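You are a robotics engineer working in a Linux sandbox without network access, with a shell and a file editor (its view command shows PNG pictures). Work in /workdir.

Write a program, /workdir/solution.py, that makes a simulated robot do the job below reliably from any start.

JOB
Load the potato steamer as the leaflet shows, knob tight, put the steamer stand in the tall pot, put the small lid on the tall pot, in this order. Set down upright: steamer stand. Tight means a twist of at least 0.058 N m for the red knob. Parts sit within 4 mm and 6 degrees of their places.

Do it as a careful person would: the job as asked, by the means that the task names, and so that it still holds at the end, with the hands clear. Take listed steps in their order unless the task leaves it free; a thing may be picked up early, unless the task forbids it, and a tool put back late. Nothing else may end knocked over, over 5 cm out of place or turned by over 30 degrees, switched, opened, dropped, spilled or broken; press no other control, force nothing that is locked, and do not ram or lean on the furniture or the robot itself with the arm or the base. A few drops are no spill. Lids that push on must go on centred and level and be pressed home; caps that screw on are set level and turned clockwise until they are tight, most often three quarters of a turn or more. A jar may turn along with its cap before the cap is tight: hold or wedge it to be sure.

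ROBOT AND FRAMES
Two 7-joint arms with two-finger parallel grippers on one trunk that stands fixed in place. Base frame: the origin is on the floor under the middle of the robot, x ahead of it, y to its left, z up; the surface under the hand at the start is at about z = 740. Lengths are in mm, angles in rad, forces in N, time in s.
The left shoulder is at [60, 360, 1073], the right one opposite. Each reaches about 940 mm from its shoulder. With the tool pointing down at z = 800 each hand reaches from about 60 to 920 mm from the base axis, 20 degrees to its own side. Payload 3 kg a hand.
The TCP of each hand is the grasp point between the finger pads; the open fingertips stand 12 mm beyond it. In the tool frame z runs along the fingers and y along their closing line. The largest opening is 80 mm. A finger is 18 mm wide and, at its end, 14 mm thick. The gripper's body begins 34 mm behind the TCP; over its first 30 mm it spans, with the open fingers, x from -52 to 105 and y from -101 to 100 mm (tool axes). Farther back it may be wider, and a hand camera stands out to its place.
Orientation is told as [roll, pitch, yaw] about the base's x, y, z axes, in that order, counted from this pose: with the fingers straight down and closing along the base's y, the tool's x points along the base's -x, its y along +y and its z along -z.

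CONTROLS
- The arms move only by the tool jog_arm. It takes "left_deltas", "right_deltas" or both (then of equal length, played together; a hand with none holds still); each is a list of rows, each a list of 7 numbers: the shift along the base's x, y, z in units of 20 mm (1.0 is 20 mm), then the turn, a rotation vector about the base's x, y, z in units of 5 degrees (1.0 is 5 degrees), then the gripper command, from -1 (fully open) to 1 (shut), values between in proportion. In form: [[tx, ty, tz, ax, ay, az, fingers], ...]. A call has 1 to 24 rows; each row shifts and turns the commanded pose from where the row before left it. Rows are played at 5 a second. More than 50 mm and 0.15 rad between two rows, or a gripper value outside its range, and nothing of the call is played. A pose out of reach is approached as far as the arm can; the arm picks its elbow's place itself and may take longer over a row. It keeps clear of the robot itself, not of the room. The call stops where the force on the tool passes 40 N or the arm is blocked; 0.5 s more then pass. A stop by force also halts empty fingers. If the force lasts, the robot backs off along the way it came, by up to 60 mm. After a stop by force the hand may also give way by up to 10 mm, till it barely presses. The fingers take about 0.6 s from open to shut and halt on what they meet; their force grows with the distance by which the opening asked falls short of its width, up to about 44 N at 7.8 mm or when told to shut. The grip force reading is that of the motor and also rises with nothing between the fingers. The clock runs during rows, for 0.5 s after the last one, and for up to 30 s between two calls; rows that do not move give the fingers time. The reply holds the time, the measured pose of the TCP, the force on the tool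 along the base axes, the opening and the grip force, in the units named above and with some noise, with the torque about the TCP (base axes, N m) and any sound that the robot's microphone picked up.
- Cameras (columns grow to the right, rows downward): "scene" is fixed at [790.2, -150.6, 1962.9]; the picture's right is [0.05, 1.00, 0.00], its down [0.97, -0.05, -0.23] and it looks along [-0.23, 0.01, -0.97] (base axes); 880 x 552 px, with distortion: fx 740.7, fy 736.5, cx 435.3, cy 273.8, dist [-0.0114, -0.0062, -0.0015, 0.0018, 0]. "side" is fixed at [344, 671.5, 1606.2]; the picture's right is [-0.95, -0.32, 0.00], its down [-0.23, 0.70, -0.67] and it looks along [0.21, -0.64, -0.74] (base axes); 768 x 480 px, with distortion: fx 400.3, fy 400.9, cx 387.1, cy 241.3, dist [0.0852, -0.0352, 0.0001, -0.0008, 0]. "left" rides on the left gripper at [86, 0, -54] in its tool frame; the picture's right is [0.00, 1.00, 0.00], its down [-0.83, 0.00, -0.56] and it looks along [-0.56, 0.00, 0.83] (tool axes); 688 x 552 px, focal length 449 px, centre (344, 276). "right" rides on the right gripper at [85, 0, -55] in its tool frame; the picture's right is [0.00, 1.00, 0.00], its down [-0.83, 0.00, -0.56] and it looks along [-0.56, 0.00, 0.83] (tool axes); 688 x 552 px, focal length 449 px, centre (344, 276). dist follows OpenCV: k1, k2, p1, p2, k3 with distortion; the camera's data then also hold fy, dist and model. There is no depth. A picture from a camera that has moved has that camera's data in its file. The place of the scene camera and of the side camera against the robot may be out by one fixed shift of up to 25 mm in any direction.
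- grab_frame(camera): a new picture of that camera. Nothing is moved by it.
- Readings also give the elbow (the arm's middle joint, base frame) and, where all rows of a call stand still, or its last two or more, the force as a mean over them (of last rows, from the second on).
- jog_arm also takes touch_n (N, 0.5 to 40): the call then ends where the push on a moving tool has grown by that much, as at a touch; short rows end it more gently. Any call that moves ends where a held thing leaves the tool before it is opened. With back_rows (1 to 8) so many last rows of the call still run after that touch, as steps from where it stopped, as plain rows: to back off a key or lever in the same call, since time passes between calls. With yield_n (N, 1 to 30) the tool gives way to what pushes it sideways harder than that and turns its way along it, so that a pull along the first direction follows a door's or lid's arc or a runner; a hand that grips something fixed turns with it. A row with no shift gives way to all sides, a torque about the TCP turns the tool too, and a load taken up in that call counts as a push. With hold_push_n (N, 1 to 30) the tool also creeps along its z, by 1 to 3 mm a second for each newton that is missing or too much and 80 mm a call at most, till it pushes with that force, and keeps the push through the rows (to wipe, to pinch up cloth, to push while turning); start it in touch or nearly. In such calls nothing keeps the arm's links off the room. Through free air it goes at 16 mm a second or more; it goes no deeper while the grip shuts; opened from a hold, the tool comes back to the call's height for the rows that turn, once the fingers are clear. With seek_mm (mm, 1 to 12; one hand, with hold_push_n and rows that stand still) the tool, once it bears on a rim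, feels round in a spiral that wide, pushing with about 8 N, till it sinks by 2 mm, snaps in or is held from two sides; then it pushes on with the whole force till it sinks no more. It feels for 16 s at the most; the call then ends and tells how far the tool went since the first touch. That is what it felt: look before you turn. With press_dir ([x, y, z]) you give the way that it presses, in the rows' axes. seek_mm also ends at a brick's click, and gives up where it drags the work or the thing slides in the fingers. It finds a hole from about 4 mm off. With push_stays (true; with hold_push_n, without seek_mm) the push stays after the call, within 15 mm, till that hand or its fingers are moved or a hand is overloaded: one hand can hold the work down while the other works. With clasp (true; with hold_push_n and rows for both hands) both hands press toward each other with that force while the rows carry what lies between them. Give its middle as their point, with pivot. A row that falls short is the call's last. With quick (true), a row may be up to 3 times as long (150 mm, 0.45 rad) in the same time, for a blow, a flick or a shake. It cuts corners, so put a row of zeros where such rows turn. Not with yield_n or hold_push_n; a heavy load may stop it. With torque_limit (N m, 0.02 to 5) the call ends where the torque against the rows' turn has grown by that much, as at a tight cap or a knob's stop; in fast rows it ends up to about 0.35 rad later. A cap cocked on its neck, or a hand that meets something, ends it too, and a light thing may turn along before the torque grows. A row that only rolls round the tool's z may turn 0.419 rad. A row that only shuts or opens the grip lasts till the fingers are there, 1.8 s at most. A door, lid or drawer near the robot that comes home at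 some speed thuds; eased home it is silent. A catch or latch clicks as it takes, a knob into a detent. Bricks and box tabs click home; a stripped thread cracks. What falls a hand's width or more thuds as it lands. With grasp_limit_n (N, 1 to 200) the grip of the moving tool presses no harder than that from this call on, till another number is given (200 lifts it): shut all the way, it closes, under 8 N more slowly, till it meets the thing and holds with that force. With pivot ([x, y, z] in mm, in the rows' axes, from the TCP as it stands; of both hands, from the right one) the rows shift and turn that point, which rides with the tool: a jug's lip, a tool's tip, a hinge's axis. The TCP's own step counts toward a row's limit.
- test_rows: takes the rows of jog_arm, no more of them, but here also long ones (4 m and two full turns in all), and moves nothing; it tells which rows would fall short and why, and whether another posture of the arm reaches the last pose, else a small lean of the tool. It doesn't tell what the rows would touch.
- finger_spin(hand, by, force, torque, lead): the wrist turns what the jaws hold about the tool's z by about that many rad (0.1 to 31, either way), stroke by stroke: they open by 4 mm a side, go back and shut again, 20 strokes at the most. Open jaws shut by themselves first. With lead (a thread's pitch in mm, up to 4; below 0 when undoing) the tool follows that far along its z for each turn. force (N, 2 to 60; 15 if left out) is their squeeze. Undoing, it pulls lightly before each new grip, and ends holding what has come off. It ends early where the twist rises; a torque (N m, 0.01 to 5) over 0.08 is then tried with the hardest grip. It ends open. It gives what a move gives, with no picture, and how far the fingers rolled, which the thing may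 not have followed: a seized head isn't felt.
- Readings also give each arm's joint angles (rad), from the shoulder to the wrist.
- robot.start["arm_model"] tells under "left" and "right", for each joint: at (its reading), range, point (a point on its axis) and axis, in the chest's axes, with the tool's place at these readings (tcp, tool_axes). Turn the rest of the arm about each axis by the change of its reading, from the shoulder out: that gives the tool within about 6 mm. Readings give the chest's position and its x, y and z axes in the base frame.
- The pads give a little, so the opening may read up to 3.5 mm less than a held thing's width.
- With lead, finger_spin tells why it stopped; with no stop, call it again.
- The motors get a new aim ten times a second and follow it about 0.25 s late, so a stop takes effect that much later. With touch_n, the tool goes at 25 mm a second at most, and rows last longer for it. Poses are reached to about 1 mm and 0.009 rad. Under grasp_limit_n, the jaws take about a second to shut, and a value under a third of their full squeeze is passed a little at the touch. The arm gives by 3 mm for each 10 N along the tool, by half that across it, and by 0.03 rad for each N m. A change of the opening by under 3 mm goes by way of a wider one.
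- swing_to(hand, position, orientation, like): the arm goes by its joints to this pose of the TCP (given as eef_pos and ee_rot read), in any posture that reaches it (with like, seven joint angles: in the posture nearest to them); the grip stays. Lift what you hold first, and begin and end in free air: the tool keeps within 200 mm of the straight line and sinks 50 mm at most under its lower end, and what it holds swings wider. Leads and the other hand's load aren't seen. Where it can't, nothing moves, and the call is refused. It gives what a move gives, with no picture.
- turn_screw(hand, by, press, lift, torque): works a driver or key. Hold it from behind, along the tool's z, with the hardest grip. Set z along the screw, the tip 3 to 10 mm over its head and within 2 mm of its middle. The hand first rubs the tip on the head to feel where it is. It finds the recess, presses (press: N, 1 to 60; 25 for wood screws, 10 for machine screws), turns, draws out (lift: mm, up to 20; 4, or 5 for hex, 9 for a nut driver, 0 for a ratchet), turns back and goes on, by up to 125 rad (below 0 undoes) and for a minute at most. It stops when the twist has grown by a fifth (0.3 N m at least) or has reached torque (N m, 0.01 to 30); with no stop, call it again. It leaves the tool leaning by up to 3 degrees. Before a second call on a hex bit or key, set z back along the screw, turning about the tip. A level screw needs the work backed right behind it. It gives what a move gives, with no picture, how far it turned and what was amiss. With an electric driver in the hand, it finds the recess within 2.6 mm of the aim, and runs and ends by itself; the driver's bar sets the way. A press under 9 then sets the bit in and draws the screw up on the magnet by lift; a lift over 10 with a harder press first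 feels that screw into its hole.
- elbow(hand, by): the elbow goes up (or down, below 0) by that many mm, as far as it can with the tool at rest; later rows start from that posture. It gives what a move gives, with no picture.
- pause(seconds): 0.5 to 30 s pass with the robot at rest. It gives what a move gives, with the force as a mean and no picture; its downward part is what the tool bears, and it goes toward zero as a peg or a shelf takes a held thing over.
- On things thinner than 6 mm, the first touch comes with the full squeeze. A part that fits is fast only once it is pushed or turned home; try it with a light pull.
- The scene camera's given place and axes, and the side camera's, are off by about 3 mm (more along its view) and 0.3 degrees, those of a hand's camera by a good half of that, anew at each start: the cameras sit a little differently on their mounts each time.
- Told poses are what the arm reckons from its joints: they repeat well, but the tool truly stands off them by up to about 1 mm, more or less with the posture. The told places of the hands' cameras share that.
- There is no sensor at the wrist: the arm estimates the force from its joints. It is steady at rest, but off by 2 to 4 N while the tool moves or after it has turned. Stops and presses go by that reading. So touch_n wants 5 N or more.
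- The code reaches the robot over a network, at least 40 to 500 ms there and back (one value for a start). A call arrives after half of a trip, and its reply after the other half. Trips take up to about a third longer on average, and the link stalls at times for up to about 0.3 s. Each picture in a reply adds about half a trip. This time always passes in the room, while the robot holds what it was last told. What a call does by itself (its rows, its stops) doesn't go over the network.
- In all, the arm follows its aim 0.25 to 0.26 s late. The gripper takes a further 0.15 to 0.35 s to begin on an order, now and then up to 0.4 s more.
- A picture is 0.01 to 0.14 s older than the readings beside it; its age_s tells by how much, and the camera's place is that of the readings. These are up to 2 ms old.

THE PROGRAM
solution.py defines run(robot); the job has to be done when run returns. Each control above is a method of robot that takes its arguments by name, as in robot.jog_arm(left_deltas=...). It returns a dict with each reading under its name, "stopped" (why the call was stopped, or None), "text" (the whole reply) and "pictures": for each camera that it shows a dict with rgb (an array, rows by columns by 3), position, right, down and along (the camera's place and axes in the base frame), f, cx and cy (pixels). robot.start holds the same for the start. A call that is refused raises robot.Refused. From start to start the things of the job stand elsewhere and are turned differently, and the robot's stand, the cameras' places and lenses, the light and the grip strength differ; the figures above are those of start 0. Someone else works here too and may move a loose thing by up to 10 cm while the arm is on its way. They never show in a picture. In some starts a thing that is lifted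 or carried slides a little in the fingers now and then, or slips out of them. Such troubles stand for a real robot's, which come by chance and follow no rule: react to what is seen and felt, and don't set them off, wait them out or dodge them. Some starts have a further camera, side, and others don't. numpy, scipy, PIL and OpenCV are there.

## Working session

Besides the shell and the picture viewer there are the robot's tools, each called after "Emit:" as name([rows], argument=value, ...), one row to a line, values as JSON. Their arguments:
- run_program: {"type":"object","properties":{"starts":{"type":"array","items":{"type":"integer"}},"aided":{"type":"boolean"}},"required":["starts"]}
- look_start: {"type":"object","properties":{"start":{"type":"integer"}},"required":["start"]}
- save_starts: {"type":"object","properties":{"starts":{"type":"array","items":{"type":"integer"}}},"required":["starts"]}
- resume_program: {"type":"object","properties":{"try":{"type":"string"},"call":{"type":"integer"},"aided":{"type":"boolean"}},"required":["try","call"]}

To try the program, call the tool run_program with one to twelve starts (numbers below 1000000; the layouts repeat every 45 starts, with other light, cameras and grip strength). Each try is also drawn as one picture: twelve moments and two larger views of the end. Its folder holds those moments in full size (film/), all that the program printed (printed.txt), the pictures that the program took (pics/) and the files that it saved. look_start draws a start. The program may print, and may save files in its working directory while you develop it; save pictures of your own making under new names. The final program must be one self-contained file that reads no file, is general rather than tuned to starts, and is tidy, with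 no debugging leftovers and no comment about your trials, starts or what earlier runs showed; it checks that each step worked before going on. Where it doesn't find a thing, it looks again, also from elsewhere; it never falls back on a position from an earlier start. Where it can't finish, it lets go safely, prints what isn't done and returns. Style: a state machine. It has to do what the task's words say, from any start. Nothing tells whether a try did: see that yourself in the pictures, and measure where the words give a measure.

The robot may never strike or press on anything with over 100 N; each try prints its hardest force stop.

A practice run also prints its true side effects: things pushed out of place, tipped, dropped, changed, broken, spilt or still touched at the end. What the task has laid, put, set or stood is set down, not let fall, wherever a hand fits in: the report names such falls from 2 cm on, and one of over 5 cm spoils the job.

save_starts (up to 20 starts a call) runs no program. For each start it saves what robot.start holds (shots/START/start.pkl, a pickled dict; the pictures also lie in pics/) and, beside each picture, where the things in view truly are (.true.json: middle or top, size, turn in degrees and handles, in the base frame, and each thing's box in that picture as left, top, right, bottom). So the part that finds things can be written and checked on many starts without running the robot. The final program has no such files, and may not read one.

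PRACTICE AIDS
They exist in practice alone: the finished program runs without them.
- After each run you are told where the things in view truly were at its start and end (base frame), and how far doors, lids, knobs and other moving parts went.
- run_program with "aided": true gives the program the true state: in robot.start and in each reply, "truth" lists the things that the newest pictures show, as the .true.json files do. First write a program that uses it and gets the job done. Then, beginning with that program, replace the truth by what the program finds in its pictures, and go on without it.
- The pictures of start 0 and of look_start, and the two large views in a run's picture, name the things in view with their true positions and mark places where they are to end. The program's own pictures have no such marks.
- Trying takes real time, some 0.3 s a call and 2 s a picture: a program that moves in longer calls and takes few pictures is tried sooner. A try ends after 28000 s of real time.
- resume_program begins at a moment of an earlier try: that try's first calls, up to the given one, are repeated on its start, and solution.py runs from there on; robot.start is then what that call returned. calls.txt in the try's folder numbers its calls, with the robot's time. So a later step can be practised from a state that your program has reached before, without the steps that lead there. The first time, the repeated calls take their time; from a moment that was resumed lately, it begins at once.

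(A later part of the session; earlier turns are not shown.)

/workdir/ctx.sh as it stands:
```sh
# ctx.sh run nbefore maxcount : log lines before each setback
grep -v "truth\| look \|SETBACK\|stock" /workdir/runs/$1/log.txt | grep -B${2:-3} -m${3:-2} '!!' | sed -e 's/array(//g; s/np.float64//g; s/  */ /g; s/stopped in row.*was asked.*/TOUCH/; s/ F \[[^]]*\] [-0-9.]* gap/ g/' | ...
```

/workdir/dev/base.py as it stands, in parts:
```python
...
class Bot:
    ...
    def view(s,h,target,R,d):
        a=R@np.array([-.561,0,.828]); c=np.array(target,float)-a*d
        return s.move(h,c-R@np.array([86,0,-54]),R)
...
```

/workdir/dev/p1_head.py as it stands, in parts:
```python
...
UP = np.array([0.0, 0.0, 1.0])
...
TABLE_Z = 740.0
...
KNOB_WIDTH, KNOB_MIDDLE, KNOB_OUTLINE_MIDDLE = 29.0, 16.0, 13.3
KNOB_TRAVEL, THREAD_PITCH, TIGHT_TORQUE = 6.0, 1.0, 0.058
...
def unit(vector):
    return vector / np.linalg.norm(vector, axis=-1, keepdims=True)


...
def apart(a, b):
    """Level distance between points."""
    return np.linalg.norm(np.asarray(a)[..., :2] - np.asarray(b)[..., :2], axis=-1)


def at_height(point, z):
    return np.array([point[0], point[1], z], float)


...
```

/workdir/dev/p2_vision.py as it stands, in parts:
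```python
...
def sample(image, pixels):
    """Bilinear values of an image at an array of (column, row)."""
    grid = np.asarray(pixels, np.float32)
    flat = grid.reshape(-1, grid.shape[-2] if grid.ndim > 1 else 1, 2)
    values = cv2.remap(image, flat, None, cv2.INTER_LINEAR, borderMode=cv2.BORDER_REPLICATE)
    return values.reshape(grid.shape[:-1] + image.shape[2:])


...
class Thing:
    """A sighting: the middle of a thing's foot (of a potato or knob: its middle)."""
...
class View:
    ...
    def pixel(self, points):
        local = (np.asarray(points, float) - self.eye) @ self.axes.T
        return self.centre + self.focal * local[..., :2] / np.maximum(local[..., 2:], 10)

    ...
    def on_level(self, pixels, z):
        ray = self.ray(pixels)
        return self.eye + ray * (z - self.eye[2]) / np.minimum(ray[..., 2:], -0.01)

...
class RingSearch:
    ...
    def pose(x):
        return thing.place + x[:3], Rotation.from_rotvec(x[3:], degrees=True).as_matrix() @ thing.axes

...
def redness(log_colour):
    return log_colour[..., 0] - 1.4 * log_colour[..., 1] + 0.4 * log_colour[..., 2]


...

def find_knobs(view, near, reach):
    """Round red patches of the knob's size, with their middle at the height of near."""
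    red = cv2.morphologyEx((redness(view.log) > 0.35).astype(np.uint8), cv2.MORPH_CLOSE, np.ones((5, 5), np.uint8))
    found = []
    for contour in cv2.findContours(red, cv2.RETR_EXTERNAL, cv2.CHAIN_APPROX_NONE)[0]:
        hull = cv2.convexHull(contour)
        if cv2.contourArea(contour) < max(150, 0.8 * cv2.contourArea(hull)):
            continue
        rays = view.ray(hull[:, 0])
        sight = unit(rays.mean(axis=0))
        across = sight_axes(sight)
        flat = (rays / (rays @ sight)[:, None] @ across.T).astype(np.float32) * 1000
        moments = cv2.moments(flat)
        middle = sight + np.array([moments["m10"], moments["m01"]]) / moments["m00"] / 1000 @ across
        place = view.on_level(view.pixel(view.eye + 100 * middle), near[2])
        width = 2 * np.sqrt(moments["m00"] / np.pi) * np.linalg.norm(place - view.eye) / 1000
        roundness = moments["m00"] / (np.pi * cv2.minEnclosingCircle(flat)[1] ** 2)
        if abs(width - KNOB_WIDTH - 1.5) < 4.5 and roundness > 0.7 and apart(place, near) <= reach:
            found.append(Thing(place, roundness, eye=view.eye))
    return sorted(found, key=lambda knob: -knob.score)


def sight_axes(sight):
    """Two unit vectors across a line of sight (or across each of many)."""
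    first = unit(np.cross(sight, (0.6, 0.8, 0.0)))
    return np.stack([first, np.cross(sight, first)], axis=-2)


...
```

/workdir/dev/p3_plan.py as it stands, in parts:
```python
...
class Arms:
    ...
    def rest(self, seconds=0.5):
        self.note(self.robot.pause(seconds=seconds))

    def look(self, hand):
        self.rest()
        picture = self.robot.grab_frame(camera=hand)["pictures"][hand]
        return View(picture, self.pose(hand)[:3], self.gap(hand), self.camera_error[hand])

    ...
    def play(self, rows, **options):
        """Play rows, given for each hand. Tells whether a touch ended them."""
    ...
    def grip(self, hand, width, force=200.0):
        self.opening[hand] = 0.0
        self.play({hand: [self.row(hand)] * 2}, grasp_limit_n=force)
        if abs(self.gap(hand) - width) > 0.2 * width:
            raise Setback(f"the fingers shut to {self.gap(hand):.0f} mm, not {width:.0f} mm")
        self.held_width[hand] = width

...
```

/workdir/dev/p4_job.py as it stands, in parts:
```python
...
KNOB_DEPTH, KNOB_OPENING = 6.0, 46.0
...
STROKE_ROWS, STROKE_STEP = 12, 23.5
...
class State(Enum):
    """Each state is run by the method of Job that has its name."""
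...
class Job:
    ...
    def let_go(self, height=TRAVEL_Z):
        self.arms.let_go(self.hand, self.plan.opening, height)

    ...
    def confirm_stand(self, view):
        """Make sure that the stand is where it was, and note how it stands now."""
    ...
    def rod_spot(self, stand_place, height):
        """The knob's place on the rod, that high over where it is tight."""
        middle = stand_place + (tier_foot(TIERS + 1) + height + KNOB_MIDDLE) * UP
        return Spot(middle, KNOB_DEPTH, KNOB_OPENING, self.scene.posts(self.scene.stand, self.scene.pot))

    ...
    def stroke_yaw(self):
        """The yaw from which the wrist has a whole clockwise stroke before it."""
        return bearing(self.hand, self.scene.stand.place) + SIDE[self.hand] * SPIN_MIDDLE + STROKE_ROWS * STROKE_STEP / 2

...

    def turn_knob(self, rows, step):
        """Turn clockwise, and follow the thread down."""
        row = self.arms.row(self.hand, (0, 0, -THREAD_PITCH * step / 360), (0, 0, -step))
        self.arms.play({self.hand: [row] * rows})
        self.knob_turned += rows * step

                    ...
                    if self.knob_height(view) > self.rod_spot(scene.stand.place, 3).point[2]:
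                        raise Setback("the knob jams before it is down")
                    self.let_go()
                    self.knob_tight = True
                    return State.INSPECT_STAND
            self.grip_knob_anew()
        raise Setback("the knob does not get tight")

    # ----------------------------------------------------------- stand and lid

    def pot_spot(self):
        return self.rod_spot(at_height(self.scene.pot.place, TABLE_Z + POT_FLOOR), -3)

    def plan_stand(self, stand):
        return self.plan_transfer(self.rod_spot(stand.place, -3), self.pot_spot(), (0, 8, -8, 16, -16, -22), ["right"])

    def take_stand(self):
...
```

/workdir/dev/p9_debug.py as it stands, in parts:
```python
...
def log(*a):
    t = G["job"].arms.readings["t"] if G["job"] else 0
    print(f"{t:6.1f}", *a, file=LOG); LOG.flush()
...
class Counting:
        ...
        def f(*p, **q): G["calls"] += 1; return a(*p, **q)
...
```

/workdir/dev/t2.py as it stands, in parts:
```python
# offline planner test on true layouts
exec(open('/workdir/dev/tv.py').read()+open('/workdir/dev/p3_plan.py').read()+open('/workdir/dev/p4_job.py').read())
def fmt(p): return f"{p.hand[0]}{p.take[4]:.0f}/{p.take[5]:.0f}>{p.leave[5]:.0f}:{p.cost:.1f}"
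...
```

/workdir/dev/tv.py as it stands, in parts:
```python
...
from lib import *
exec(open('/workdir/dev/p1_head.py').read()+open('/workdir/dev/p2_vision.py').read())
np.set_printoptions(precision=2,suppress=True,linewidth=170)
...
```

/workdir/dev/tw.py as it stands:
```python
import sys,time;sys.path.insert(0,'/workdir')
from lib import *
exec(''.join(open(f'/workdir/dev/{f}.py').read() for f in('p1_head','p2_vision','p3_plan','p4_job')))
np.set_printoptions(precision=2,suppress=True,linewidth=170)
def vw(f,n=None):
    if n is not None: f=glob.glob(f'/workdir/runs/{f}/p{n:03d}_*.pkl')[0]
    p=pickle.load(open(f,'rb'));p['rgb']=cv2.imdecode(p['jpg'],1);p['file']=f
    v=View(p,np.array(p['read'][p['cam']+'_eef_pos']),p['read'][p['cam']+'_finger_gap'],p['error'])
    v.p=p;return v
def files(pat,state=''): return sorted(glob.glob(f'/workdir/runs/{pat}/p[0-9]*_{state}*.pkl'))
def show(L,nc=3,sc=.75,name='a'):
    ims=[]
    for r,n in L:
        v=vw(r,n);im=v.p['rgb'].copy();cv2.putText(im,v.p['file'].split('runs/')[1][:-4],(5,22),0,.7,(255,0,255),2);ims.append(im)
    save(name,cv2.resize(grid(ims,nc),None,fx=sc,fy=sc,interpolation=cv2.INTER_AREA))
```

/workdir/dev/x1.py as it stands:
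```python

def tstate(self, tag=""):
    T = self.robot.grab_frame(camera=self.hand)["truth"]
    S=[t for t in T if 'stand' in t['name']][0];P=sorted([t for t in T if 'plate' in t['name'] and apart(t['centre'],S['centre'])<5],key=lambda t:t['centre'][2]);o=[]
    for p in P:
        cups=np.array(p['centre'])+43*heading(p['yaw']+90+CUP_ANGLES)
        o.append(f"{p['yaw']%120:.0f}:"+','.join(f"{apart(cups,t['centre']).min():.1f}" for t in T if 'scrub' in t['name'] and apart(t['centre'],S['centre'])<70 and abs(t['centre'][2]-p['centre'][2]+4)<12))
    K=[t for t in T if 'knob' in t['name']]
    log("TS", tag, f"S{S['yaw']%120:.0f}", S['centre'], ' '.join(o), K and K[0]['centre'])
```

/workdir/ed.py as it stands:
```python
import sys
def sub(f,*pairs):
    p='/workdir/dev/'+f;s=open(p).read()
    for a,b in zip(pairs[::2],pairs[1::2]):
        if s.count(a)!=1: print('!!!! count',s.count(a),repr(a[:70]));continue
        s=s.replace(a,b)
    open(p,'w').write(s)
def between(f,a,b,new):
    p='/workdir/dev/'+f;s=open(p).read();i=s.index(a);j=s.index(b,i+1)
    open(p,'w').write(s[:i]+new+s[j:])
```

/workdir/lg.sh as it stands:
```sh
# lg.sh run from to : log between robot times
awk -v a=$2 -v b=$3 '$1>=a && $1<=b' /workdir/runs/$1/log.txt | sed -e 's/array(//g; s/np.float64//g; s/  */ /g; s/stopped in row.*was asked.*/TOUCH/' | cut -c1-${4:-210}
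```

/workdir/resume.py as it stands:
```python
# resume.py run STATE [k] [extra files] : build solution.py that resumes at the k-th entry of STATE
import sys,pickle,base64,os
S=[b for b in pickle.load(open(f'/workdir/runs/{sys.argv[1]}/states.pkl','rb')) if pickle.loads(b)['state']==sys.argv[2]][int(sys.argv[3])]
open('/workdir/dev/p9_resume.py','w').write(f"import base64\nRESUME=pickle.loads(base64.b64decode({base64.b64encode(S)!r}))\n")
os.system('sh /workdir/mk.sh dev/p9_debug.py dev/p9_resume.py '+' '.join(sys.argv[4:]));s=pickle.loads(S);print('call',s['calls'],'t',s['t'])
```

```bash
cd /workdir && sh lg.sh 015_start10 0 9999 170 | grep "TS\| grip " | cut -c1-130
```

```text
 445.6 TS start S77 [497.0, 46.0, 820.0] 90:0.0,0.6,0.9 89:0.4,1.2,0.2 89:1.2,1.0,0.9 [497.0, 46.0, 906.0]
 450.3 TS swing S78 [496.0, 42.0, 821.0] 92:0.5,0.8,1.5 90:0.9,0.9,1.0 90:1.5,1.0,0.9 [495.0, 40.0, 906.0]
 455.0 TS swing S74 [494.0, 44.0, 821.0] 88:1.1,0.5,2.0 86:1.4,1.1,0.1 86:1.3,1.1,1.4 [493.0, 45.0, 906.0]
 462.3 grip l 2 [494.5 42.9 911.3 0. -0.3 60.2] F [2.6, -2.0, 1.1] -0.19 gap 29.4 20.1 [ 30 12 6 129 -2 39 98] 
 462.3 TS regrip S74 [495.0, 42.0, 820.0] 87:1.1,0.4,1.8 86:0.4,0.4,2.3 86:3.4,1.5,3.6 [495.0, 42.0, 905.0]
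 467.0 TS swing S68 [493.0, 44.0, 820.0] 82:0.4,0.5,1.1 80:0.9,1.2,2.7 80:3.6,1.7,4.0 [494.0, 44.0, 905.0]
 471.7 TS swing S62 [496.0, 43.0, 820.0] 76:0.5,0.9,1.9 74:0.5,1.1,1.7 74:3.3,2.0,3.0 [495.0, 42.0, 904.0]
 478.9 grip l 2 [494.1 42.5 911.5 -0.2 0.1 60.2] F [2.1, -1.1, 1.6] 0.0 gap 29.1 20.2 [ 56 12 -20 130 7 39 92] 
 478.9 TS regrip S62 [495.0, 43.0, 820.0] 76:0.7,0.1,1.9 74:0.5,1.5,2.7 74:3.6,2.0,3.5 [495.0, 44.0, 904.0]
 484.9 TS half speed S56 [493.0, 44.0, 820.0] 70:0.7,1.2,1.7 68:1.1,1.5,2.3 68:3.6,1.4,2.6 [493.0, 44.0, 903.0]
 492.6 grip l 2 [493.8 43. 909.3 -0.1 -0.1 60.4] F [0.1, -0.1, 0.2] -0.11 gap 29.4 20.1 [ 56 13 -20 130 7 39 92] 
 492.6 TS regrip S56 [494.0, 43.0, 820.0] 70:0.7,1.2,1.7 68:1.1,0.5,2.1 68:3.6,2.9,3.6 [494.0, 43.0, 903.0]
 499.4 TS half speed S51 [494.0, 43.0, 820.0] 65:1.0,0.7,2.3 63:0.3,1.6,1.8 63:3.1,2.4,2.6 [494.0, 43.0, 903.0]
 507.2 grip l 2 [494.3 42.9 907.8 -0.1 0. 60.1] F [-0.2, 0.4, 1.3] -0.12 gap 29.1 20.0 [ 56 13 -20 130 7 38 91] 
 507.2 TS regrip S51 [494.0, 43.0, 820.0] 65:1.0,0.7,2.3 63:1.3,1.9,2.7 63:3.3,1.4,3.2 [494.0, 43.0, 902.0]
 510.9 TS full speed S51 [494.0, 43.0, 819.0] 64:1.6,0.7,2.3 63:0.3,0.6,1.8 63:3.3,2.4,2.6 [494.0, 43.0, 902.0]
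 518.6 grip l 2 [493.7 42.5 907.8 0.1 0.1 60.4] F [1.0, 0.5, 2.1] -0.09 gap 29.4 20.3 [ 56 13 -20 129 7 39 92] 
 518.6 TS regrip S51 [494.0, 43.0, 819.0] 64:1.6,0.7,2.3 63:0.3,0.6,1.8 63:3.3,2.4,2.6 [494.0, 43.0, 902.0]
 522.2 TS full speed S51 [494.0, 42.0, 819.0] 64:1.6,1.2,2.3 63:0.3,0.6,1.8 63:3.3,2.4,3.6 [494.0, 42.0, 901.0]
 529.9 grip l 2 [494.2 43. 907. 0.1 -0.1 60.3] F [2.1, -1.1, 1.8] -0.16 gap 29.4 19.7 [ 57 13 -21 129 7 39 91] 
 529.9 TS regrip S51 [494.0, 42.0, 819.0] 64:1.6,0.7,2.3 63:0.3,0.6,1.8 63:3.3,2.4,3.6 [494.0, 42.0, 901.0]
```

```bash
cd /workdir && for r in 013_start10 013_start9 013_start5 013_start26; do echo $r; awk '/== TAKE_KNOB/,/== TIGHTEN/' runs/$r/log.txt | grep -v "truth\|plan\| look \| move \|==" | sed -e 's/array(//g; s/np.float64//g; s/  */ /g; s/stopped in row.*was asked.*/TOUCH/; s/ gap .*\] / /' | cut -c1-150; grep -c "turn_knob . 6" runs/$r/log.txt; done
```

```text
013_start10
 402.1 find_knobs [655.9 254.4 760. ] [([656.9, 254.7, 760. ]), 0.79, (0.0), (0.0), 'err', [2.9, 0.7]))]
 405.6 feel l 5 [ 657.2 254.3 766.6 -0.1 0.3 -150.1] F [0.9, 0.1, 1.4] 0.03 
 407.7 grip l 2 [ 656.9 254.6 766.6 -0.2 0. -150.1] F [0.4, 0.2, 0.5] -0.12 
 415.7 find_knobs [497.8 46.8 979. ] [([496.7, 45.1, 979. ]), 0.88, (0.0), (0.0), 'err', [-3.3, -5.9]))]
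 415.7 find_knobs [497.8 46.8 973. ] [([500.8, 52.2, 973. ]), 0.88, (0.0), (0.0), 'err', [0.8, 1.2]))]
 415.7 find_knobs [497.8 46.8 985. ] [([492.7, 38. , 985. ]), 0.88, (0.0), (0.0), 'err', [ -7.3, -13. ]))]
 415.7 knob z 980.2 tcp [497.8 46.8 985. ]
 415.7 find_plates [497. 45.6 844. ] [([497.1, 45.4, 843. ]), 0.76, (58.7), (0.4), 'err', [ 0.1, -0.6]))]
 419.9 feel l 10 [497.8 45. 921.6 0.2 -0.2 60.5] F [0.6, -0.1, -0.2] -0.06 TOUCH
 423.4 feel l 10 [496.3 44.5 921.5 -0.1 0.2 60.5] F [1.8, 0.2, 0.0] 0.1 TOUCH
 426.9 feel l 10 [498.8 47.4 921.6 -0.1 0.2 60.5] F [0.0, -0.8, 0.4] 0.07 TOUCH
 430.5 feel l 10 [497.2 44.2 921.7 -0.1 0.2 60.5] F [0.4, 1.0, 1.0] 0.02 TOUCH
 434.1 feel l 10 [495.9 46.8 921.5 -0.3 0. 60.2] F [0.2, 0.3, 0.2] -0.03 TOUCH
 437.7 feel l 10 [499.1 46.1 921.7 -0.3 0. 60.2] F [0.1, 0.4, 0.5] 0.0 TOUCH
 441.4 feel l 10 [494.5 45. 921.6 -0.3 0.1 60.2] F [-0.6, -0.2, 0.1] -0.02 TOUCH
 445.6 feel l 10 [494.7 42.4 914.7 0.3 0.1 60.2] F [-0.4, 0.4, 1.8] -0.17 TOUCH
6
013_start9
 440.0 find_knobs [603.4 47.9 758. ] [([602.6, 50.4, 758. ]), 0.93, (0.0), (0.0), 'err', [-0.4, 0.4]))]
 443.1 feel r 5 [602.9 49.4 761.9 0.3 0.1 -40.1] F [-0.2, 0.4, 0.4] -0.01 
 445.0 grip r 2 [603. 49.4 761.9 0.3 0.1 -40.1] F [-0.1, 0.7, 0.3] 0.0 
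 454.1 find_knobs [450.8 42.7 980.5] [([452.7, 45.2, 980.5]), 0.86, (0.0), (0.0), 'err', [1.7, 2.2]))]
 454.1 find_knobs [450.8 42.7 974.5] []
 454.1 find_knobs [450.8 42.7 986.5] [([457.8, 51.5, 986.5]), 0.86, (0.0), (0.0), 'err', [6.8, 8.5]))]
 454.1 knob z 980.8 tcp [450.8 42.7 986.5]
 454.1 find_plates [449.9 42. 844. ] [([449. , 43.1, 844.2]), 0.91, (61.2), (0.1), 'err', [-0. , 0.1]))]
 458.7 feel r 10 [448.4 43.7 914.1 0.2 0. 231.9] F [-1.6, -0.2, -0.7] 0.11 TOUCH
6
013_start5
 522.7 find_knobs [596.6 252.6 758. ] [([595.6, 251.6, 758. ]), 0.81, (0.0), (0.0), 'err', [-0.4, -0.4]))]
 525.7 feel l 5 [595. 250.6 766.2 -0.2 0.2 49.9] F [0.6, -0.1, -0.9] 0.04 
 527.2 grip l 2 [595. 250.5 766.3 -0.3 0.2 49.9] F [0.5, -0.1, -0.8] -0.02 
 530.7 find_knobs [697.4 62.6 977.6] [([696.4, 59.9, 977.6]), 0.86, (0.0), (0.0), 'err', [-0.6, -4.1]))]
 530.7 find_knobs [697.4 62.6 971.6] [([699. , 67.8, 971.6]), 0.86, (0.0), (0.0), 'err', [2. , 3.8]))]
 530.7 find_knobs [697.4 62.6 983.6] [([693.8, 52. , 983.6]), 0.86, (0.0), (0.0), 'err', [ -3.2, -12. ]))]
 530.7 knob z 978.3 tcp [697.4 62.6 983.6]
 530.7 find_plates [696.5 61.3 844. ] [([696.7, 61.2, 843.1]), 0.81, (62.7), (0.4), 'err', [-0.3, 0.2]))]
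 535.5 feel l 10 [696.4 60.7 921.1 -0.3 0.3 71. ] F [0.4, 0.2, 0.3] 0.12 TOUCH
 539.6 feel l 10 [695.6 59.8 914.3 -0.1 -0.2 71. ] F [-2.0, -1.5, 0.1] -0.02 TOUCH
7
013_start26
 377.5 find_knobs [596.6 237.2 760. ] [([597. , 238.3, 760. ]), 0.9, (0.0), (0.0), 'err', [0. , 1.3]))]
 380.3 feel l 5 [ 597.2 238.5 766.7 0.1 -0.1 -100. ] F [0.8, 0.0, -0.5] -0.01 
 382.2 grip l 2 [ 597.1 238.5 766.7 0.1 -0.1 -100. ] F [0.6, -0.2, -0.4] -0.01 
 388.8 find_knobs [642.6 60.4 977.5] [([641.3, 57.6, 977.5]), 0.87, (0.0), (0.0), 'err', [-1.7, -3.4]))]
 388.8 find_knobs [642.6 60.4 971.5] [([644.2, 65. , 971.5]), 0.87, (0.0), (0.0), 'err', [1.2, 4. ]))]
 388.8 find_knobs [642.6 60.4 983.5] [([638.3, 50.1, 983.5]), 0.87, (0.0), (0.0), 'err', [ -4.7, -10.9]))]
 388.8 knob z 977.9 tcp [642.6 60.4 983.5]
 388.8 find_plates [644.4 59.8 844.2] [([644.1, 59.4, 843.7]), 0.78, (62.6), (0.5), 'err', [-0.9, 0.4]))]
 393.3 feel l 10 [644.8 59.6 914.3 0. 0.1 68.9] F [0.3, -1.1, 0.4] -0.22 TOUCH
6
```

```bash
cd /workdir && cat > /tmp/s.py <<'EOF'
exec(open('/workdir/dev/tw.py').read())
print([f.split('/')[-1] for f in files('013_start10','TAKE_KNOB')])
show([('013_start10',58),('013_start10',59),('013_start10',60),('013_start10',67)],2,.9)
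EOF
python3 /tmp/s.py; cat lib.py | head -30
```

```text
['p058_TAKE_KNOB.pkl']
import pickle,json,glob,numpy as np,cv2,os
def load(s): return pickle.load(open(f'/workdir/shots/{s}/start.pkl','rb'))
def truth(s):
    out=[]
    for f in sorted(glob.glob(f'/workdir/shots/{s}/pics/*.true.json')):
        for t in json.load(open(f))['things']:
            if not any(t['name']==o['name'] and t['centre']==o['centre'] for o in out): out.append(t)
    return out
def save(n,im): cv2.imwrite(f'/workdir/v/{n}.png',im[...,::-1] if im.ndim==3 else im)
def grid(ims,nc):
    h=max(i.shape[0] for i in ims);w=max(i.shape[1] for i in ims)
    nr=-(-len(ims)//nc);o=np.zeros((nr*h,nc*w,3),np.uint8)
    for k,i in enumerate(ims):
        if i.ndim==2:i=np.dstack([i]*3)
        o[k//nc*h:k//nc*h+i.shape[0],k%nc*w:k%nc*w+i.shape[1]]=i
    return o
def pics(run):
    fs=sorted(glob.glob(f'/workdir/runs/{run}'+('' if '_' in run else '*')+'/p[0-9]*.pkl'))
    return [dict(pickle.load(open(f,'rb')),file=f) for f in fs]
def proj(p,X):
    d=np.asarray(X,float)-p['position']; z=d@p['along']
    return np.stack([p['cx']+p['f']*(d@p['right'])/z,p['cy']+p.get('fy',p['f'])*(d@p['down'])/z],-1)
def plane(p,o,ex,ey,half,res):
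    a=np.arange(-half,half+1e-6,res); U,V=np.meshgrid(a,a)
    uv=proj(p,np.array(o,float)+U[...,None]*np.array(ex)+V[...,None]*np.array(ey)).astype(np.float32)
    return cv2.remap(p['rgb'],uv[...,0],uv[...,1],cv2.INTER_CUBIC)
def ruled(im,half,res,st=10):
    im=im.copy();o=im.copy()
    for a in np.arange(-(half//st)*st,half+1,st):
        k=int(round((a+half)/res)); c=(0,255,0) if a%(5*st)==0 else (0,200,255)
```

View /workdir/v/a.png

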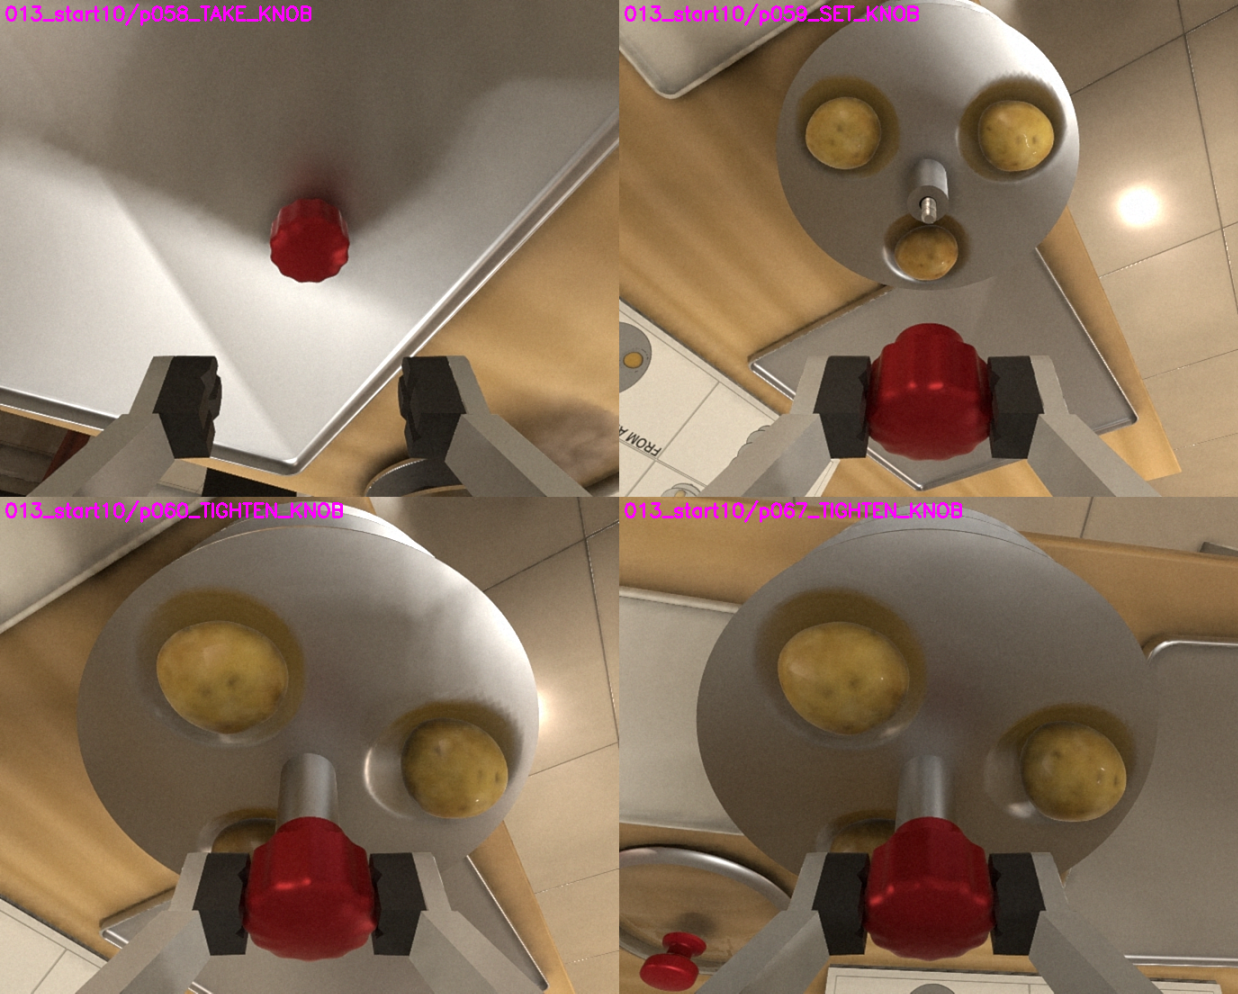

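```bash
cd /workdir && cat > dev/t13.py <<'EOF'
exec(open('/workdir/dev/tw.py').read())
rows=[]
for f in files('01[1-3]*','TAKE_KNOB')+files('01[1-3]*','FREE_KNOB')+files('013*','TIGHT')[::3]+files('013*','TAKE_STAND')+files('013*','SET_KNOB'):
    v=vw(f);K=[t for t in v.p['truth'] if 'knob' in t['name']]
    if not K: continue
    c=np.array(K[0]['centre'],float);foot=c[2]-13
    if foot<746: foot=740 if foot<742 else 744
    red = cv2.morphologyEx((redness(v.log) > 0.35).astype(np.uint8), cv2.MORPH_CLOSE, np.ones((5, 5), np.uint8))
    C=[k for k in cv2.findContours(red, cv2.RETR_EXTERNAL, cv2.CHAIN_APPROX_NONE)[0] if cv2.pointPolygonTest(k,tuple(map(float,v.pixel(c))),False)>0]
    if not C: continue
    out=unit((c-v.eye)*(1,1,0));side=np.cross(UP,out)
    P=v.on_level(C[0][:,0],foot+23)-c;i=np.argmax(P@out)
    tan=apart(P[i]+c,v.eye)/(v.eye[2]-foot-23)
    old=find_knobs(v,at_height(c,foot+16),20)
    rows.append((tan,(P@out).max()))
    print(f[14:-4],foot,'tan %.2f far %.1f sides %.1f %.1f'%(tan,(P@out).max(),(P@side).min(),(P@side).max()),'old',old and np.array([(old[0].place-c)@out,(old[0].place-c)@side]).round(1))
r=np.array(rows);print(np.polyfit(r[:,0],r[:,1],1))
EOF
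python3 dev/t13.py
```

```text
012_start0/p056_TAKE_KNOB 740 tan 0.77 far 16.4 sides -14.3 16.1 old [1.1 1. ]
012_start1/p044_TAKE_KNOB 744 tan 0.81 far 14.1 sides -14.1 15.8 old [-0.9  0.8]
012_start6/p063_TAKE_KNOB 744 tan 0.82 far 13.8 sides -14.9 14.8 old [-1.3 -0. ]
013_start10/p058_TAKE_KNOB 744 tan 0.81 far 13.4 sides -13.9 14.9 old [-2.9  0.9]
013_start26/p057_TAKE_KNOB 744 tan 0.80 far 13.9 sides -14.9 14.7 old [-1.3 -0.2]
013_start3/p054_TAKE_KNOB 744 tan 0.80 far 14.7 sides -13.9 16.1 old [-0.6  1. ]
013_start5/p081_TAKE_KNOB 744 tan 0.81 far 14.4 sides -14.6 15.3 old [-1.8  0.1]
013_start9/p077_TAKE_KNOB 740 tan 0.77 far 15.6 sides -15.0 15.2 old [0.7 0.1]
013_start10/p015_FREE_KNOB 740 tan 1.04 far 12.8 sides -15.8 14.0 old [-2.4 -0.9]
013_start2/p015_FREE_KNOB 740 tan 0.34 far 14.6 sides -15.0 15.5 old [0.1 0.3]
013_start26/p015_FREE_KNOB 740 tan 0.62 far 14.9 sides -14.2 15.3 old [0.4 0.6]
013_start5/p016_FREE_KNOB 740 tan 0.47 far 15.7 sides -14.8 15.6 old [0.6 0.6]
013_start5/p017_FREE_KNOB 740 tan 0.35 far 15.3 sides -15.1 15.2 old [ 1.2 -0.2]
013_start10/p060_TIGHTEN_KNOB 887.0 tan 1.91 far 12.2 sides -15.1 14.5 old [-5.5 -0.2]
013_start10/p063_TIGHTEN_KNOB 887.0 tan 1.91 far 11.7 sides -15.3 14.8 old [-5.6  0. ]
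013_start10/p066_TIGHTEN_KNOB 886.0 tan 1.89 far 12.4 sides -14.4 15.3 old [-5.3  0.4]
013_start26/p060_TIGHTEN_KNOB 887.0 tan 1.87 far 12.3 sides -14.0 15.1 old [-4.7  0.5]
013_start26/p063_TIGHTEN_KNOB 886.0 tan 1.89 far 14.7 sides -15.2 14.4 old [-3.5 -0.4]
013_start26/p066_TIGHTEN_KNOB 886.0 tan 1.95 far 12.7 sides -14.5 15.5 old [-5.1  0.4]
013_start5/p085_TIGHTEN_KNOB 887.0 tan 1.91 far 11.7 sides -13.6 15.8 old [-5.8  1. ]
013_start5/p088_TIGHTEN_KNOB 886.0 tan 2.20 far 26.0 sides -15.3 14.6 old [-2.7  0.5]
013_start5/p091_TIGHTEN_KNOB 886.0 tan 1.94 far 11.8 sides -14.6 14.7 old [-5.6  0. ]
013_start9/p081_TIGHTEN_KNOB 887.0 tan 1.98 far 16.1 sides -15.2 15.5 old [-2.7  0.1]
013_start9/p084_TIGHTEN_KNOB 886.0 tan 1.99 far 16.0 sides -16.0 15.0 old [-3.2 -0.6]
013_start10/p072_TAKE_STAND 886.0 tan 0.65 far 15.3 sides -15.2 15.0 old [ 0.3 -0.1]
013_start26/p071_TAKE_STAND 886.0 tan 0.75 far 14.5 sides -15.6 15.1 old [-0.5 -0.2]
013_start5/p096_TAKE_STAND 886.0 tan 0.92 far 14.0 sides -14.0 15.2 old [-1.1  0.6]
013_start9/p090_TAKE_STAND 886.0 tan 0.61 far 15.3 sides -15.0 15.5 old [0.7 0.2]
013_start10/p059_SET_KNOB 963.0 tan 1.87 far 10.3 sides -14.6 14.4 old [-6.8 -0.1]
013_start26/p058_SET_KNOB 961.0 tan 1.82 far 14.7 sides -14.7 15.5 old [-3.2  0.3]
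013_start5/p082_SET_KNOB 962.0 tan 1.92 far 12.9 sides -15.6 14.4 old [-4.6 -0.7]
013_start9/p078_SET_KNOB 964.0 tan 1.87 far 15.9 sides -15.2 15.0 old [-2.1 -0.1]
[-0.25 14.69]
```

```bash
cd /workdir && cat > /tmp/s.py <<'EOF'
exec(open('/workdir/dev/tw.py').read())
for f in files('01[1-3]*','TAKE_KNOB')+files('01[1-3]*','FREE_KNOB'):
    v=vw(f);K=[t for t in v.p['truth'] if 'knob' in t['name']]
    if not K: continue
    c=np.array(K[0]['centre'],float);foot=740 if c[2]<755 else 744
    out=unit((c-v.eye)*(1,1,0));side=np.cross(UP,out)
    pts=at_height(c,foot+16)+np.arange(-34,27,3)[:,None]*out
    print(f[14:-9],foot,' '.join('%3d'%(x*10) for x in redness(sample(v.log,v.pixel(pts)))))
EOF
python3 /tmp/s.py
```

```text
012_start0/p056_TAKE 740   0   0   0   1   1   1   9  10  13  15  15  14  12  12  12  12  12  13  13   0   0
012_start1/p044_TAKE 744   0   1   1   1   2   5   9  10  13  12  13  14  13  13  13  13  13  12   1   0   0
012_start6/p063_TAKE 744   0   1   1   2   2   7   9   9  12  13  13  13  14  14  13  13  12  11   2   0   0
013_start10/p058_TAKE 744   1   2   2   3   3   6  10  10  13  14  14  14  14  13  13  13  13  11   0   0   0
013_start26/p057_TAKE 744   0   0   0   1   1   8  10  11  13  13  13  12  13  12  11  10   9   8   2   0   0
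013_start3/p054_TAKE 744   0   0   1   1   2   6  11  11  13  13  13  14  14  13  13  13  13  12   3   0   1
013_start5/p081_TAKE 744   1   2   2   2   3   7  10  10  12  13  13  13  13  13  13  13  12  12   5   0   0
013_start9/p077_TAKE 740   0   0   0   0   0   0  12  12  15  11  12  13  14  14  14  14  14  13  10   0   0
013_start10/p015_FREE 740   0   0   0   0   6  14  14  14  13  13  13  12  13  13  13  14  12  11   3   0   0
013_start2/p015_FREE 740   0   0   0   0   0   0   5  14  13  13  13  14  14  15  15  15  15   4   0   0   0
013_start26/p015_FREE 740   0   0   0   0   0   0   8  10  11  12  12  13  13  13  13  12  12  11   0   0   0
013_start5/p016_FREE 740   0   0   0   0   0   0   5  13  13  14  13  12  14  13  14  13  13  11   0   1   0
013_start5/p017_FREE 740   0   0   0   0   0   0   1  13  12  13  12  12  13  12  12  12  12   8   2   0   0
```

```bash
cd /workdir && cat > dev/t13.py <<'EOF'
exec(open('/workdir/dev/tw.py').read())
import inspect
src=open('/workdir/dev/p2_vision.py').read();src=src[src.index('def find_knobs'):src.index('def sight_axes')]
F={}
for th in (0.35,0.6):
    g=dict(globals());exec(src.replace('> 0.35','> %f'%th).replace('- 1.5) < 4.5','- 1.0) < 4.5').replace('Thing(place, roundness, eye=view.eye)','Thing(place, roundness, eye=view.eye,rims=width)'),g);F[th]=g['find_knobs']
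st={th:[0,0,0,[]] for th in F}
for f in files('01[1-3]*','SURVEY'):
    if int(f.split('/')[-1][1:4])>7: continue
    v=vw(f);K=[t for t in v.p['truth'] if 'knob' in t['name']]
    for th in F:
        o=F[th](v,v.on_level(v.centre,758),420)
        ok=[k for k in o if K and apart(k.place,K[0]['centre'])<12]
        st[th][0]+=bool(K);st[th][1]+=len(ok);st[th][2]+=len(o)-len(ok);st[th][3]+=[k.rims for k in ok]
for th in F: print(th,st[th][:3],np.percentile(st[th][3],[0,50,100]))
for f in files('01[1-3]*','TAKE_KNOB')+files('01[1-3]*','FREE_KNOB')+files('013*','TIGHT')[::3]+files('013*','SET_KNOB'):
    v=vw(f);K=[t for t in v.p['truth'] if 'knob' in t['name']]
    if not K: continue
    c=np.array(K[0]['centre'],float);foot=c[2]-13
    if foot<746: foot=740 if foot<742 else 744
    out=unit((c-v.eye)*(1,1,0));side=np.cross(UP,out)
    print(f[14:-4],foot,'tan %.2f'%(apart(c,v.eye)/(v.eye[2]-foot-16)),[[(round(float((k.place-c)@out),1),round(float(k.rims),1)) for k in F[th](v,at_height(c,foot+16),20)] for th in F])
EOF
python3 dev/t13.py
```

```text
0.35 [80, 39, 0] [28.48 31.75 33.61]
0.6 [80, 39, 0] [26.43 29.92 31.58]
012_start0/p056_TAKE_KNOB 740 tan 0.61 [[(1.1, 32.7)], [(1.2, 32.1)]]
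012_start1/p044_TAKE_KNOB 744 tan 0.65 [[(-0.9, 32.3)], [(-0.7, 31.5)]]
012_start6/p063_TAKE_KNOB 744 tan 0.67 [[(-1.3, 32.3)], [(-1.1, 31.4)]]
013_start10/p058_TAKE_KNOB 744 tan 0.66 [[(-2.9, 33.1)], [(-0.9, 31.1)]]
013_start26/p057_TAKE_KNOB 744 tan 0.65 [[(-1.3, 32.0)], [(-1.1, 31.2)]]
013_start3/p054_TAKE_KNOB 744 tan 0.64 [[(-0.6, 32.5)], [(-0.5, 31.7)]]
013_start5/p081_TAKE_KNOB 744 tan 0.65 [[(-1.8, 32.8)], [(-1.0, 31.6)]]
013_start9/p077_TAKE_KNOB 740 tan 0.61 [[(0.7, 32.5)], [(0.7, 31.9)]]
013_start10/p015_FREE_KNOB 740 tan 0.86 [[(-2.4, 32.0)], [(-2.4, 31.3)]]
013_start2/p015_FREE_KNOB 740 tan 0.24 [[(0.1, 31.8)], [(0.3, 30.9)]]
013_start26/p015_FREE_KNOB 740 tan 0.49 [[(0.4, 32.3)], [(0.5, 31.3)]]
013_start5/p016_FREE_KNOB 740 tan 0.35 [[(0.6, 32.0)], [(0.8, 30.9)]]
013_start5/p017_FREE_KNOB 740 tan 0.24 [[(1.2, 31.6)], [(1.3, 30.5)]]
013_start10/p060_TIGHTEN_KNOB 887.0 tan 1.46 [[(-5.5, 31.1)], [(-5.6, 30.5)]]
013_start10/p063_TIGHTEN_KNOB 887.0 tan 1.47 [[(-5.6, 31.0)], [(-6.5, 29.5)]]
013_start10/p066_TIGHTEN_KNOB 886.0 tan 1.45 [[(-5.3, 31.4)], [(-5.5, 30.7)]]
013_start26/p060_TIGHTEN_KNOB 887.0 tan 1.45 [[(-4.7, 31.2)], [(-5.3, 30.2)]]
013_start26/p063_TIGHTEN_KNOB 886.0 tan 1.43 [[(-3.5, 31.5)], [(-4.3, 30.3)]]
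013_start26/p066_TIGHTEN_KNOB 886.0 tan 1.50 [[(-5.1, 31.2)], [(-5.6, 30.3)]]
013_start5/p085_TIGHTEN_KNOB 887.0 tan 1.47 [[(-5.8, 30.7)], [(-5.9, 30.1)]]
013_start5/p088_TIGHTEN_KNOB 886.0 tan 1.46 [[(-2.7, 33.7)], [(-5.6, 30.4)]]
013_start5/p091_TIGHTEN_KNOB 886.0 tan 1.49 [[(-5.6, 30.9)], [(-5.7, 30.3)]]
013_start9/p081_TIGHTEN_KNOB 887.0 tan 1.45 [[(-2.7, 31.9)], [(-2.8, 31.1)]]
013_start9/p084_TIGHTEN_KNOB 886.0 tan 1.46 [[(-3.2, 32.0)], [(-3.3, 31.3)]]
013_start10/p059_SET_KNOB 963.0 tan 1.48 [[(-6.8, 31.0)], [(-6.9, 30.3)]]
013_start26/p058_SET_KNOB 961.0 tan 1.39 [[(-3.2, 31.7)], [(-3.4, 30.9)]]
013_start5/p082_SET_KNOB 962.0 tan 1.46 [[(-4.6, 30.9)], [(-4.8, 30.1)]]
013_start9/p078_SET_KNOB 964.0 tan 1.38 [[(-2.1, 32.1)], [(-2.8, 30.8)]]
```

```bash
cd /workdir && cat > /tmp/a.py <<'EOF'
import sys; sys.path.insert(0,'/workdir')
from ed import *
sub('p2_vision.py','(redness(view.log) > 0.35)','(redness(view.log) > 0.6)','abs(width - KNOB_WIDTH - 1.5) < 4.5','abs(width - KNOB_WIDTH - 0.5) < 4.5')
between('p4_job.py','    def turn_knob(self','    # ----------------------------------------------------------- stand and lid','''    def press(self, depth):
        """Hold the stand down on the table, so that it neither rocks nor rises."""
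        self.arms.play({self.hand: [self.arms.row(self.hand, -depth / 3 * UP)] * 3})

    def turn_knob(self, rows, step):
        """Turn clockwise, and follow the thread down. Gives the reading of the twist."""
        self.knob_turned += rows * step
        row = self.arms.row(self.hand, -THREAD_PITCH * step / 360 * UP, -step * UP)
        self.arms.play({self.hand: [row] * rows})
        return self.arms.readings[self.hand + "_wrist_torque"][2]

    def grip_knob_anew(self):
        """Open, wind the wrist back, and grip the knob about the rod's axis."""
        scene, arms, hand = self.scene, self.arms, self.hand
        arms.let_go(hand, KNOB_OPENING)
        self.confirm_stand(arms.look(hand))
        here = arms.pose(hand)
        axis = scene.stand.place if apart(here, scene.stand.place) > 1.2 else at_height(here, TABLE_Z)
        height = max(KNOB_TRAVEL - THREAD_PITCH * self.knob_turned / 360, 0)
        change = self.rod_spot(axis, height - 2).pose(0, self.stroke_yaw()) - here
        arms.play({hand: [arms.row(hand, change[:3] / 13, change[5] / 13 * UP)] * 13})
        arms.grip(hand, KNOB_WIDTH)

    def tighten_knob(self):
        pass

''')
EOF
python3 /tmp/a.py
cat > dev/x2.py <<'EOF'
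def tighten_knob(self):
    arms=self.arms; h=self.hand; scene=self.scene
    tstate(self,"start")
    self.press(2); tstate(self,"pressed")
    self.grip_knob_anew(); tstate(self,"regrip")
    for k in range(7):
        self.press(4)
        self.turn_knob(12,STROKE_STEP); tstate(self,"stroke")
        self.grip_knob_anew(); tstate(self,"regrip")
    self.press(2.5)
    self.turn_knob(8,23); n=0
    for k in range(14):
        yaw=scene.stand.yaw
        tw=self.turn_knob(5,1.5); self.confirm_stand(arms.look(h)); tstate(self,f"slow {self.knob_turned} {tw} {arms.readings[h+'_wrist_torque'][2]} {yaw-scene.stand.yaw:.1f}")
        n+=yaw-scene.stand.yaw>4
        if n>=3: break
    arms.let_go(h,46)
    for k in range(3): arms.rest(); log("TS", arms.readings[h+'_wrist_torque'][2])
    tstate(self,"end")
    self.let_go()
    return State.FINISH
Job.tighten_knob=tighten_knob
EOF
sed -i "s/K and K\[0\]\['centre'\])/K and K[0]['centre'], [t['tilt'] for t in T if 'scrub' in t['name'] and t['tilt']])/" dev/x1.py
python3 resume.py 013_start10 TIGHTEN_KNOB 0 dev/x1.py dev/x2.py
```

```text
1668 solution.py
call 237 t 445.6
```

Emit:
resume_program(try="013_start10", call=237, aided=true)

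```text
start 10: the program ran to its end; ended at 650 s after 140 calls; force stops 0; side effects: none; picture: runs/016_start10/film.png
truly, at the start (base frame, mm): steamer stand middle [496.0, 46.0, 819.0], turned 77.0 degrees; steaming plate middle [545.0, 420.0, 765.0], turned -87.0 degrees; scrubbed potato middle [514.0, -75.0, 758.0], turned 88.0 degrees; scrubbed potato middle [665.0, 65.0, 754.0], turned 177.0 degrees; scrubbed potato middle [509.0, -178.0, 758.0], turned -178.0 degrees; steaming plate middle [656.0, 255.0, 765.0], turned 102.0 degrees; scrubbed potato middle [656.0, 118.0, 754.0], turned 150.0 degrees; scrubbed potato middle [604.0, 59.0, 754.0], turned 170.0 degrees; scrubbed potato middle [561.0, -180.0, 758.0], turned -37.0 degrees; steaming plate middle [705.0, 429.0, 765.0], turned -87.0 degrees; scrubbed potato middle [617.0, -79.0, 758.0], turned 10.0 degrees; scrubbed potato middle [769.0, 108.0, 754.0], turned 121.0 degrees; scrubbed potato middle [656.0, -10.0, 754.0], turned -154.0 degrees; red knob middle [784.0, 17.0, 753.0], turned 145.0 degrees; tall pot middle [658.0, -415.0, 824.0], turned -62.0 degrees; small lid middle [770.0, -140.0, 771.0], turned -90.0 degrees
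truly, at the end (base frame, mm): steamer stand middle [497.0, 47.0, 819.0], turned 57.0 degrees; steaming plate middle [498.0, 47.0, 823.0], turned -171.0 degrees; scrubbed potato middle [504.0, 3.0, 819.0], turned 69.0 degrees; scrubbed potato middle [505.0, 4.0, 860.0], turned 157.0 degrees; steaming plate middle [497.0, 47.0, 781.0], turned 71.0 degrees; scrubbed potato middle [457.0, 62.0, 860.0], turned 100.0 degrees; scrubbed potato middle [534.0, 75.0, 860.0], turned 150.0 degrees; steaming plate middle [498.0, 47.0, 865.0], turned -51.0 degrees; scrubbed potato middle [504.0, 3.0, 777.0], turned 131.0 degrees; red knob middle [497.0, 47.0, 899.0], turned 144.0 degrees; tall pot middle [658.0, -415.0, 824.0], turned -62.0 degrees; small lid middle [770.0, -140.0, 771.0], turned -90.0 degrees
Not done: knob not tight, stand not in the pot, lid not on the pot.
```

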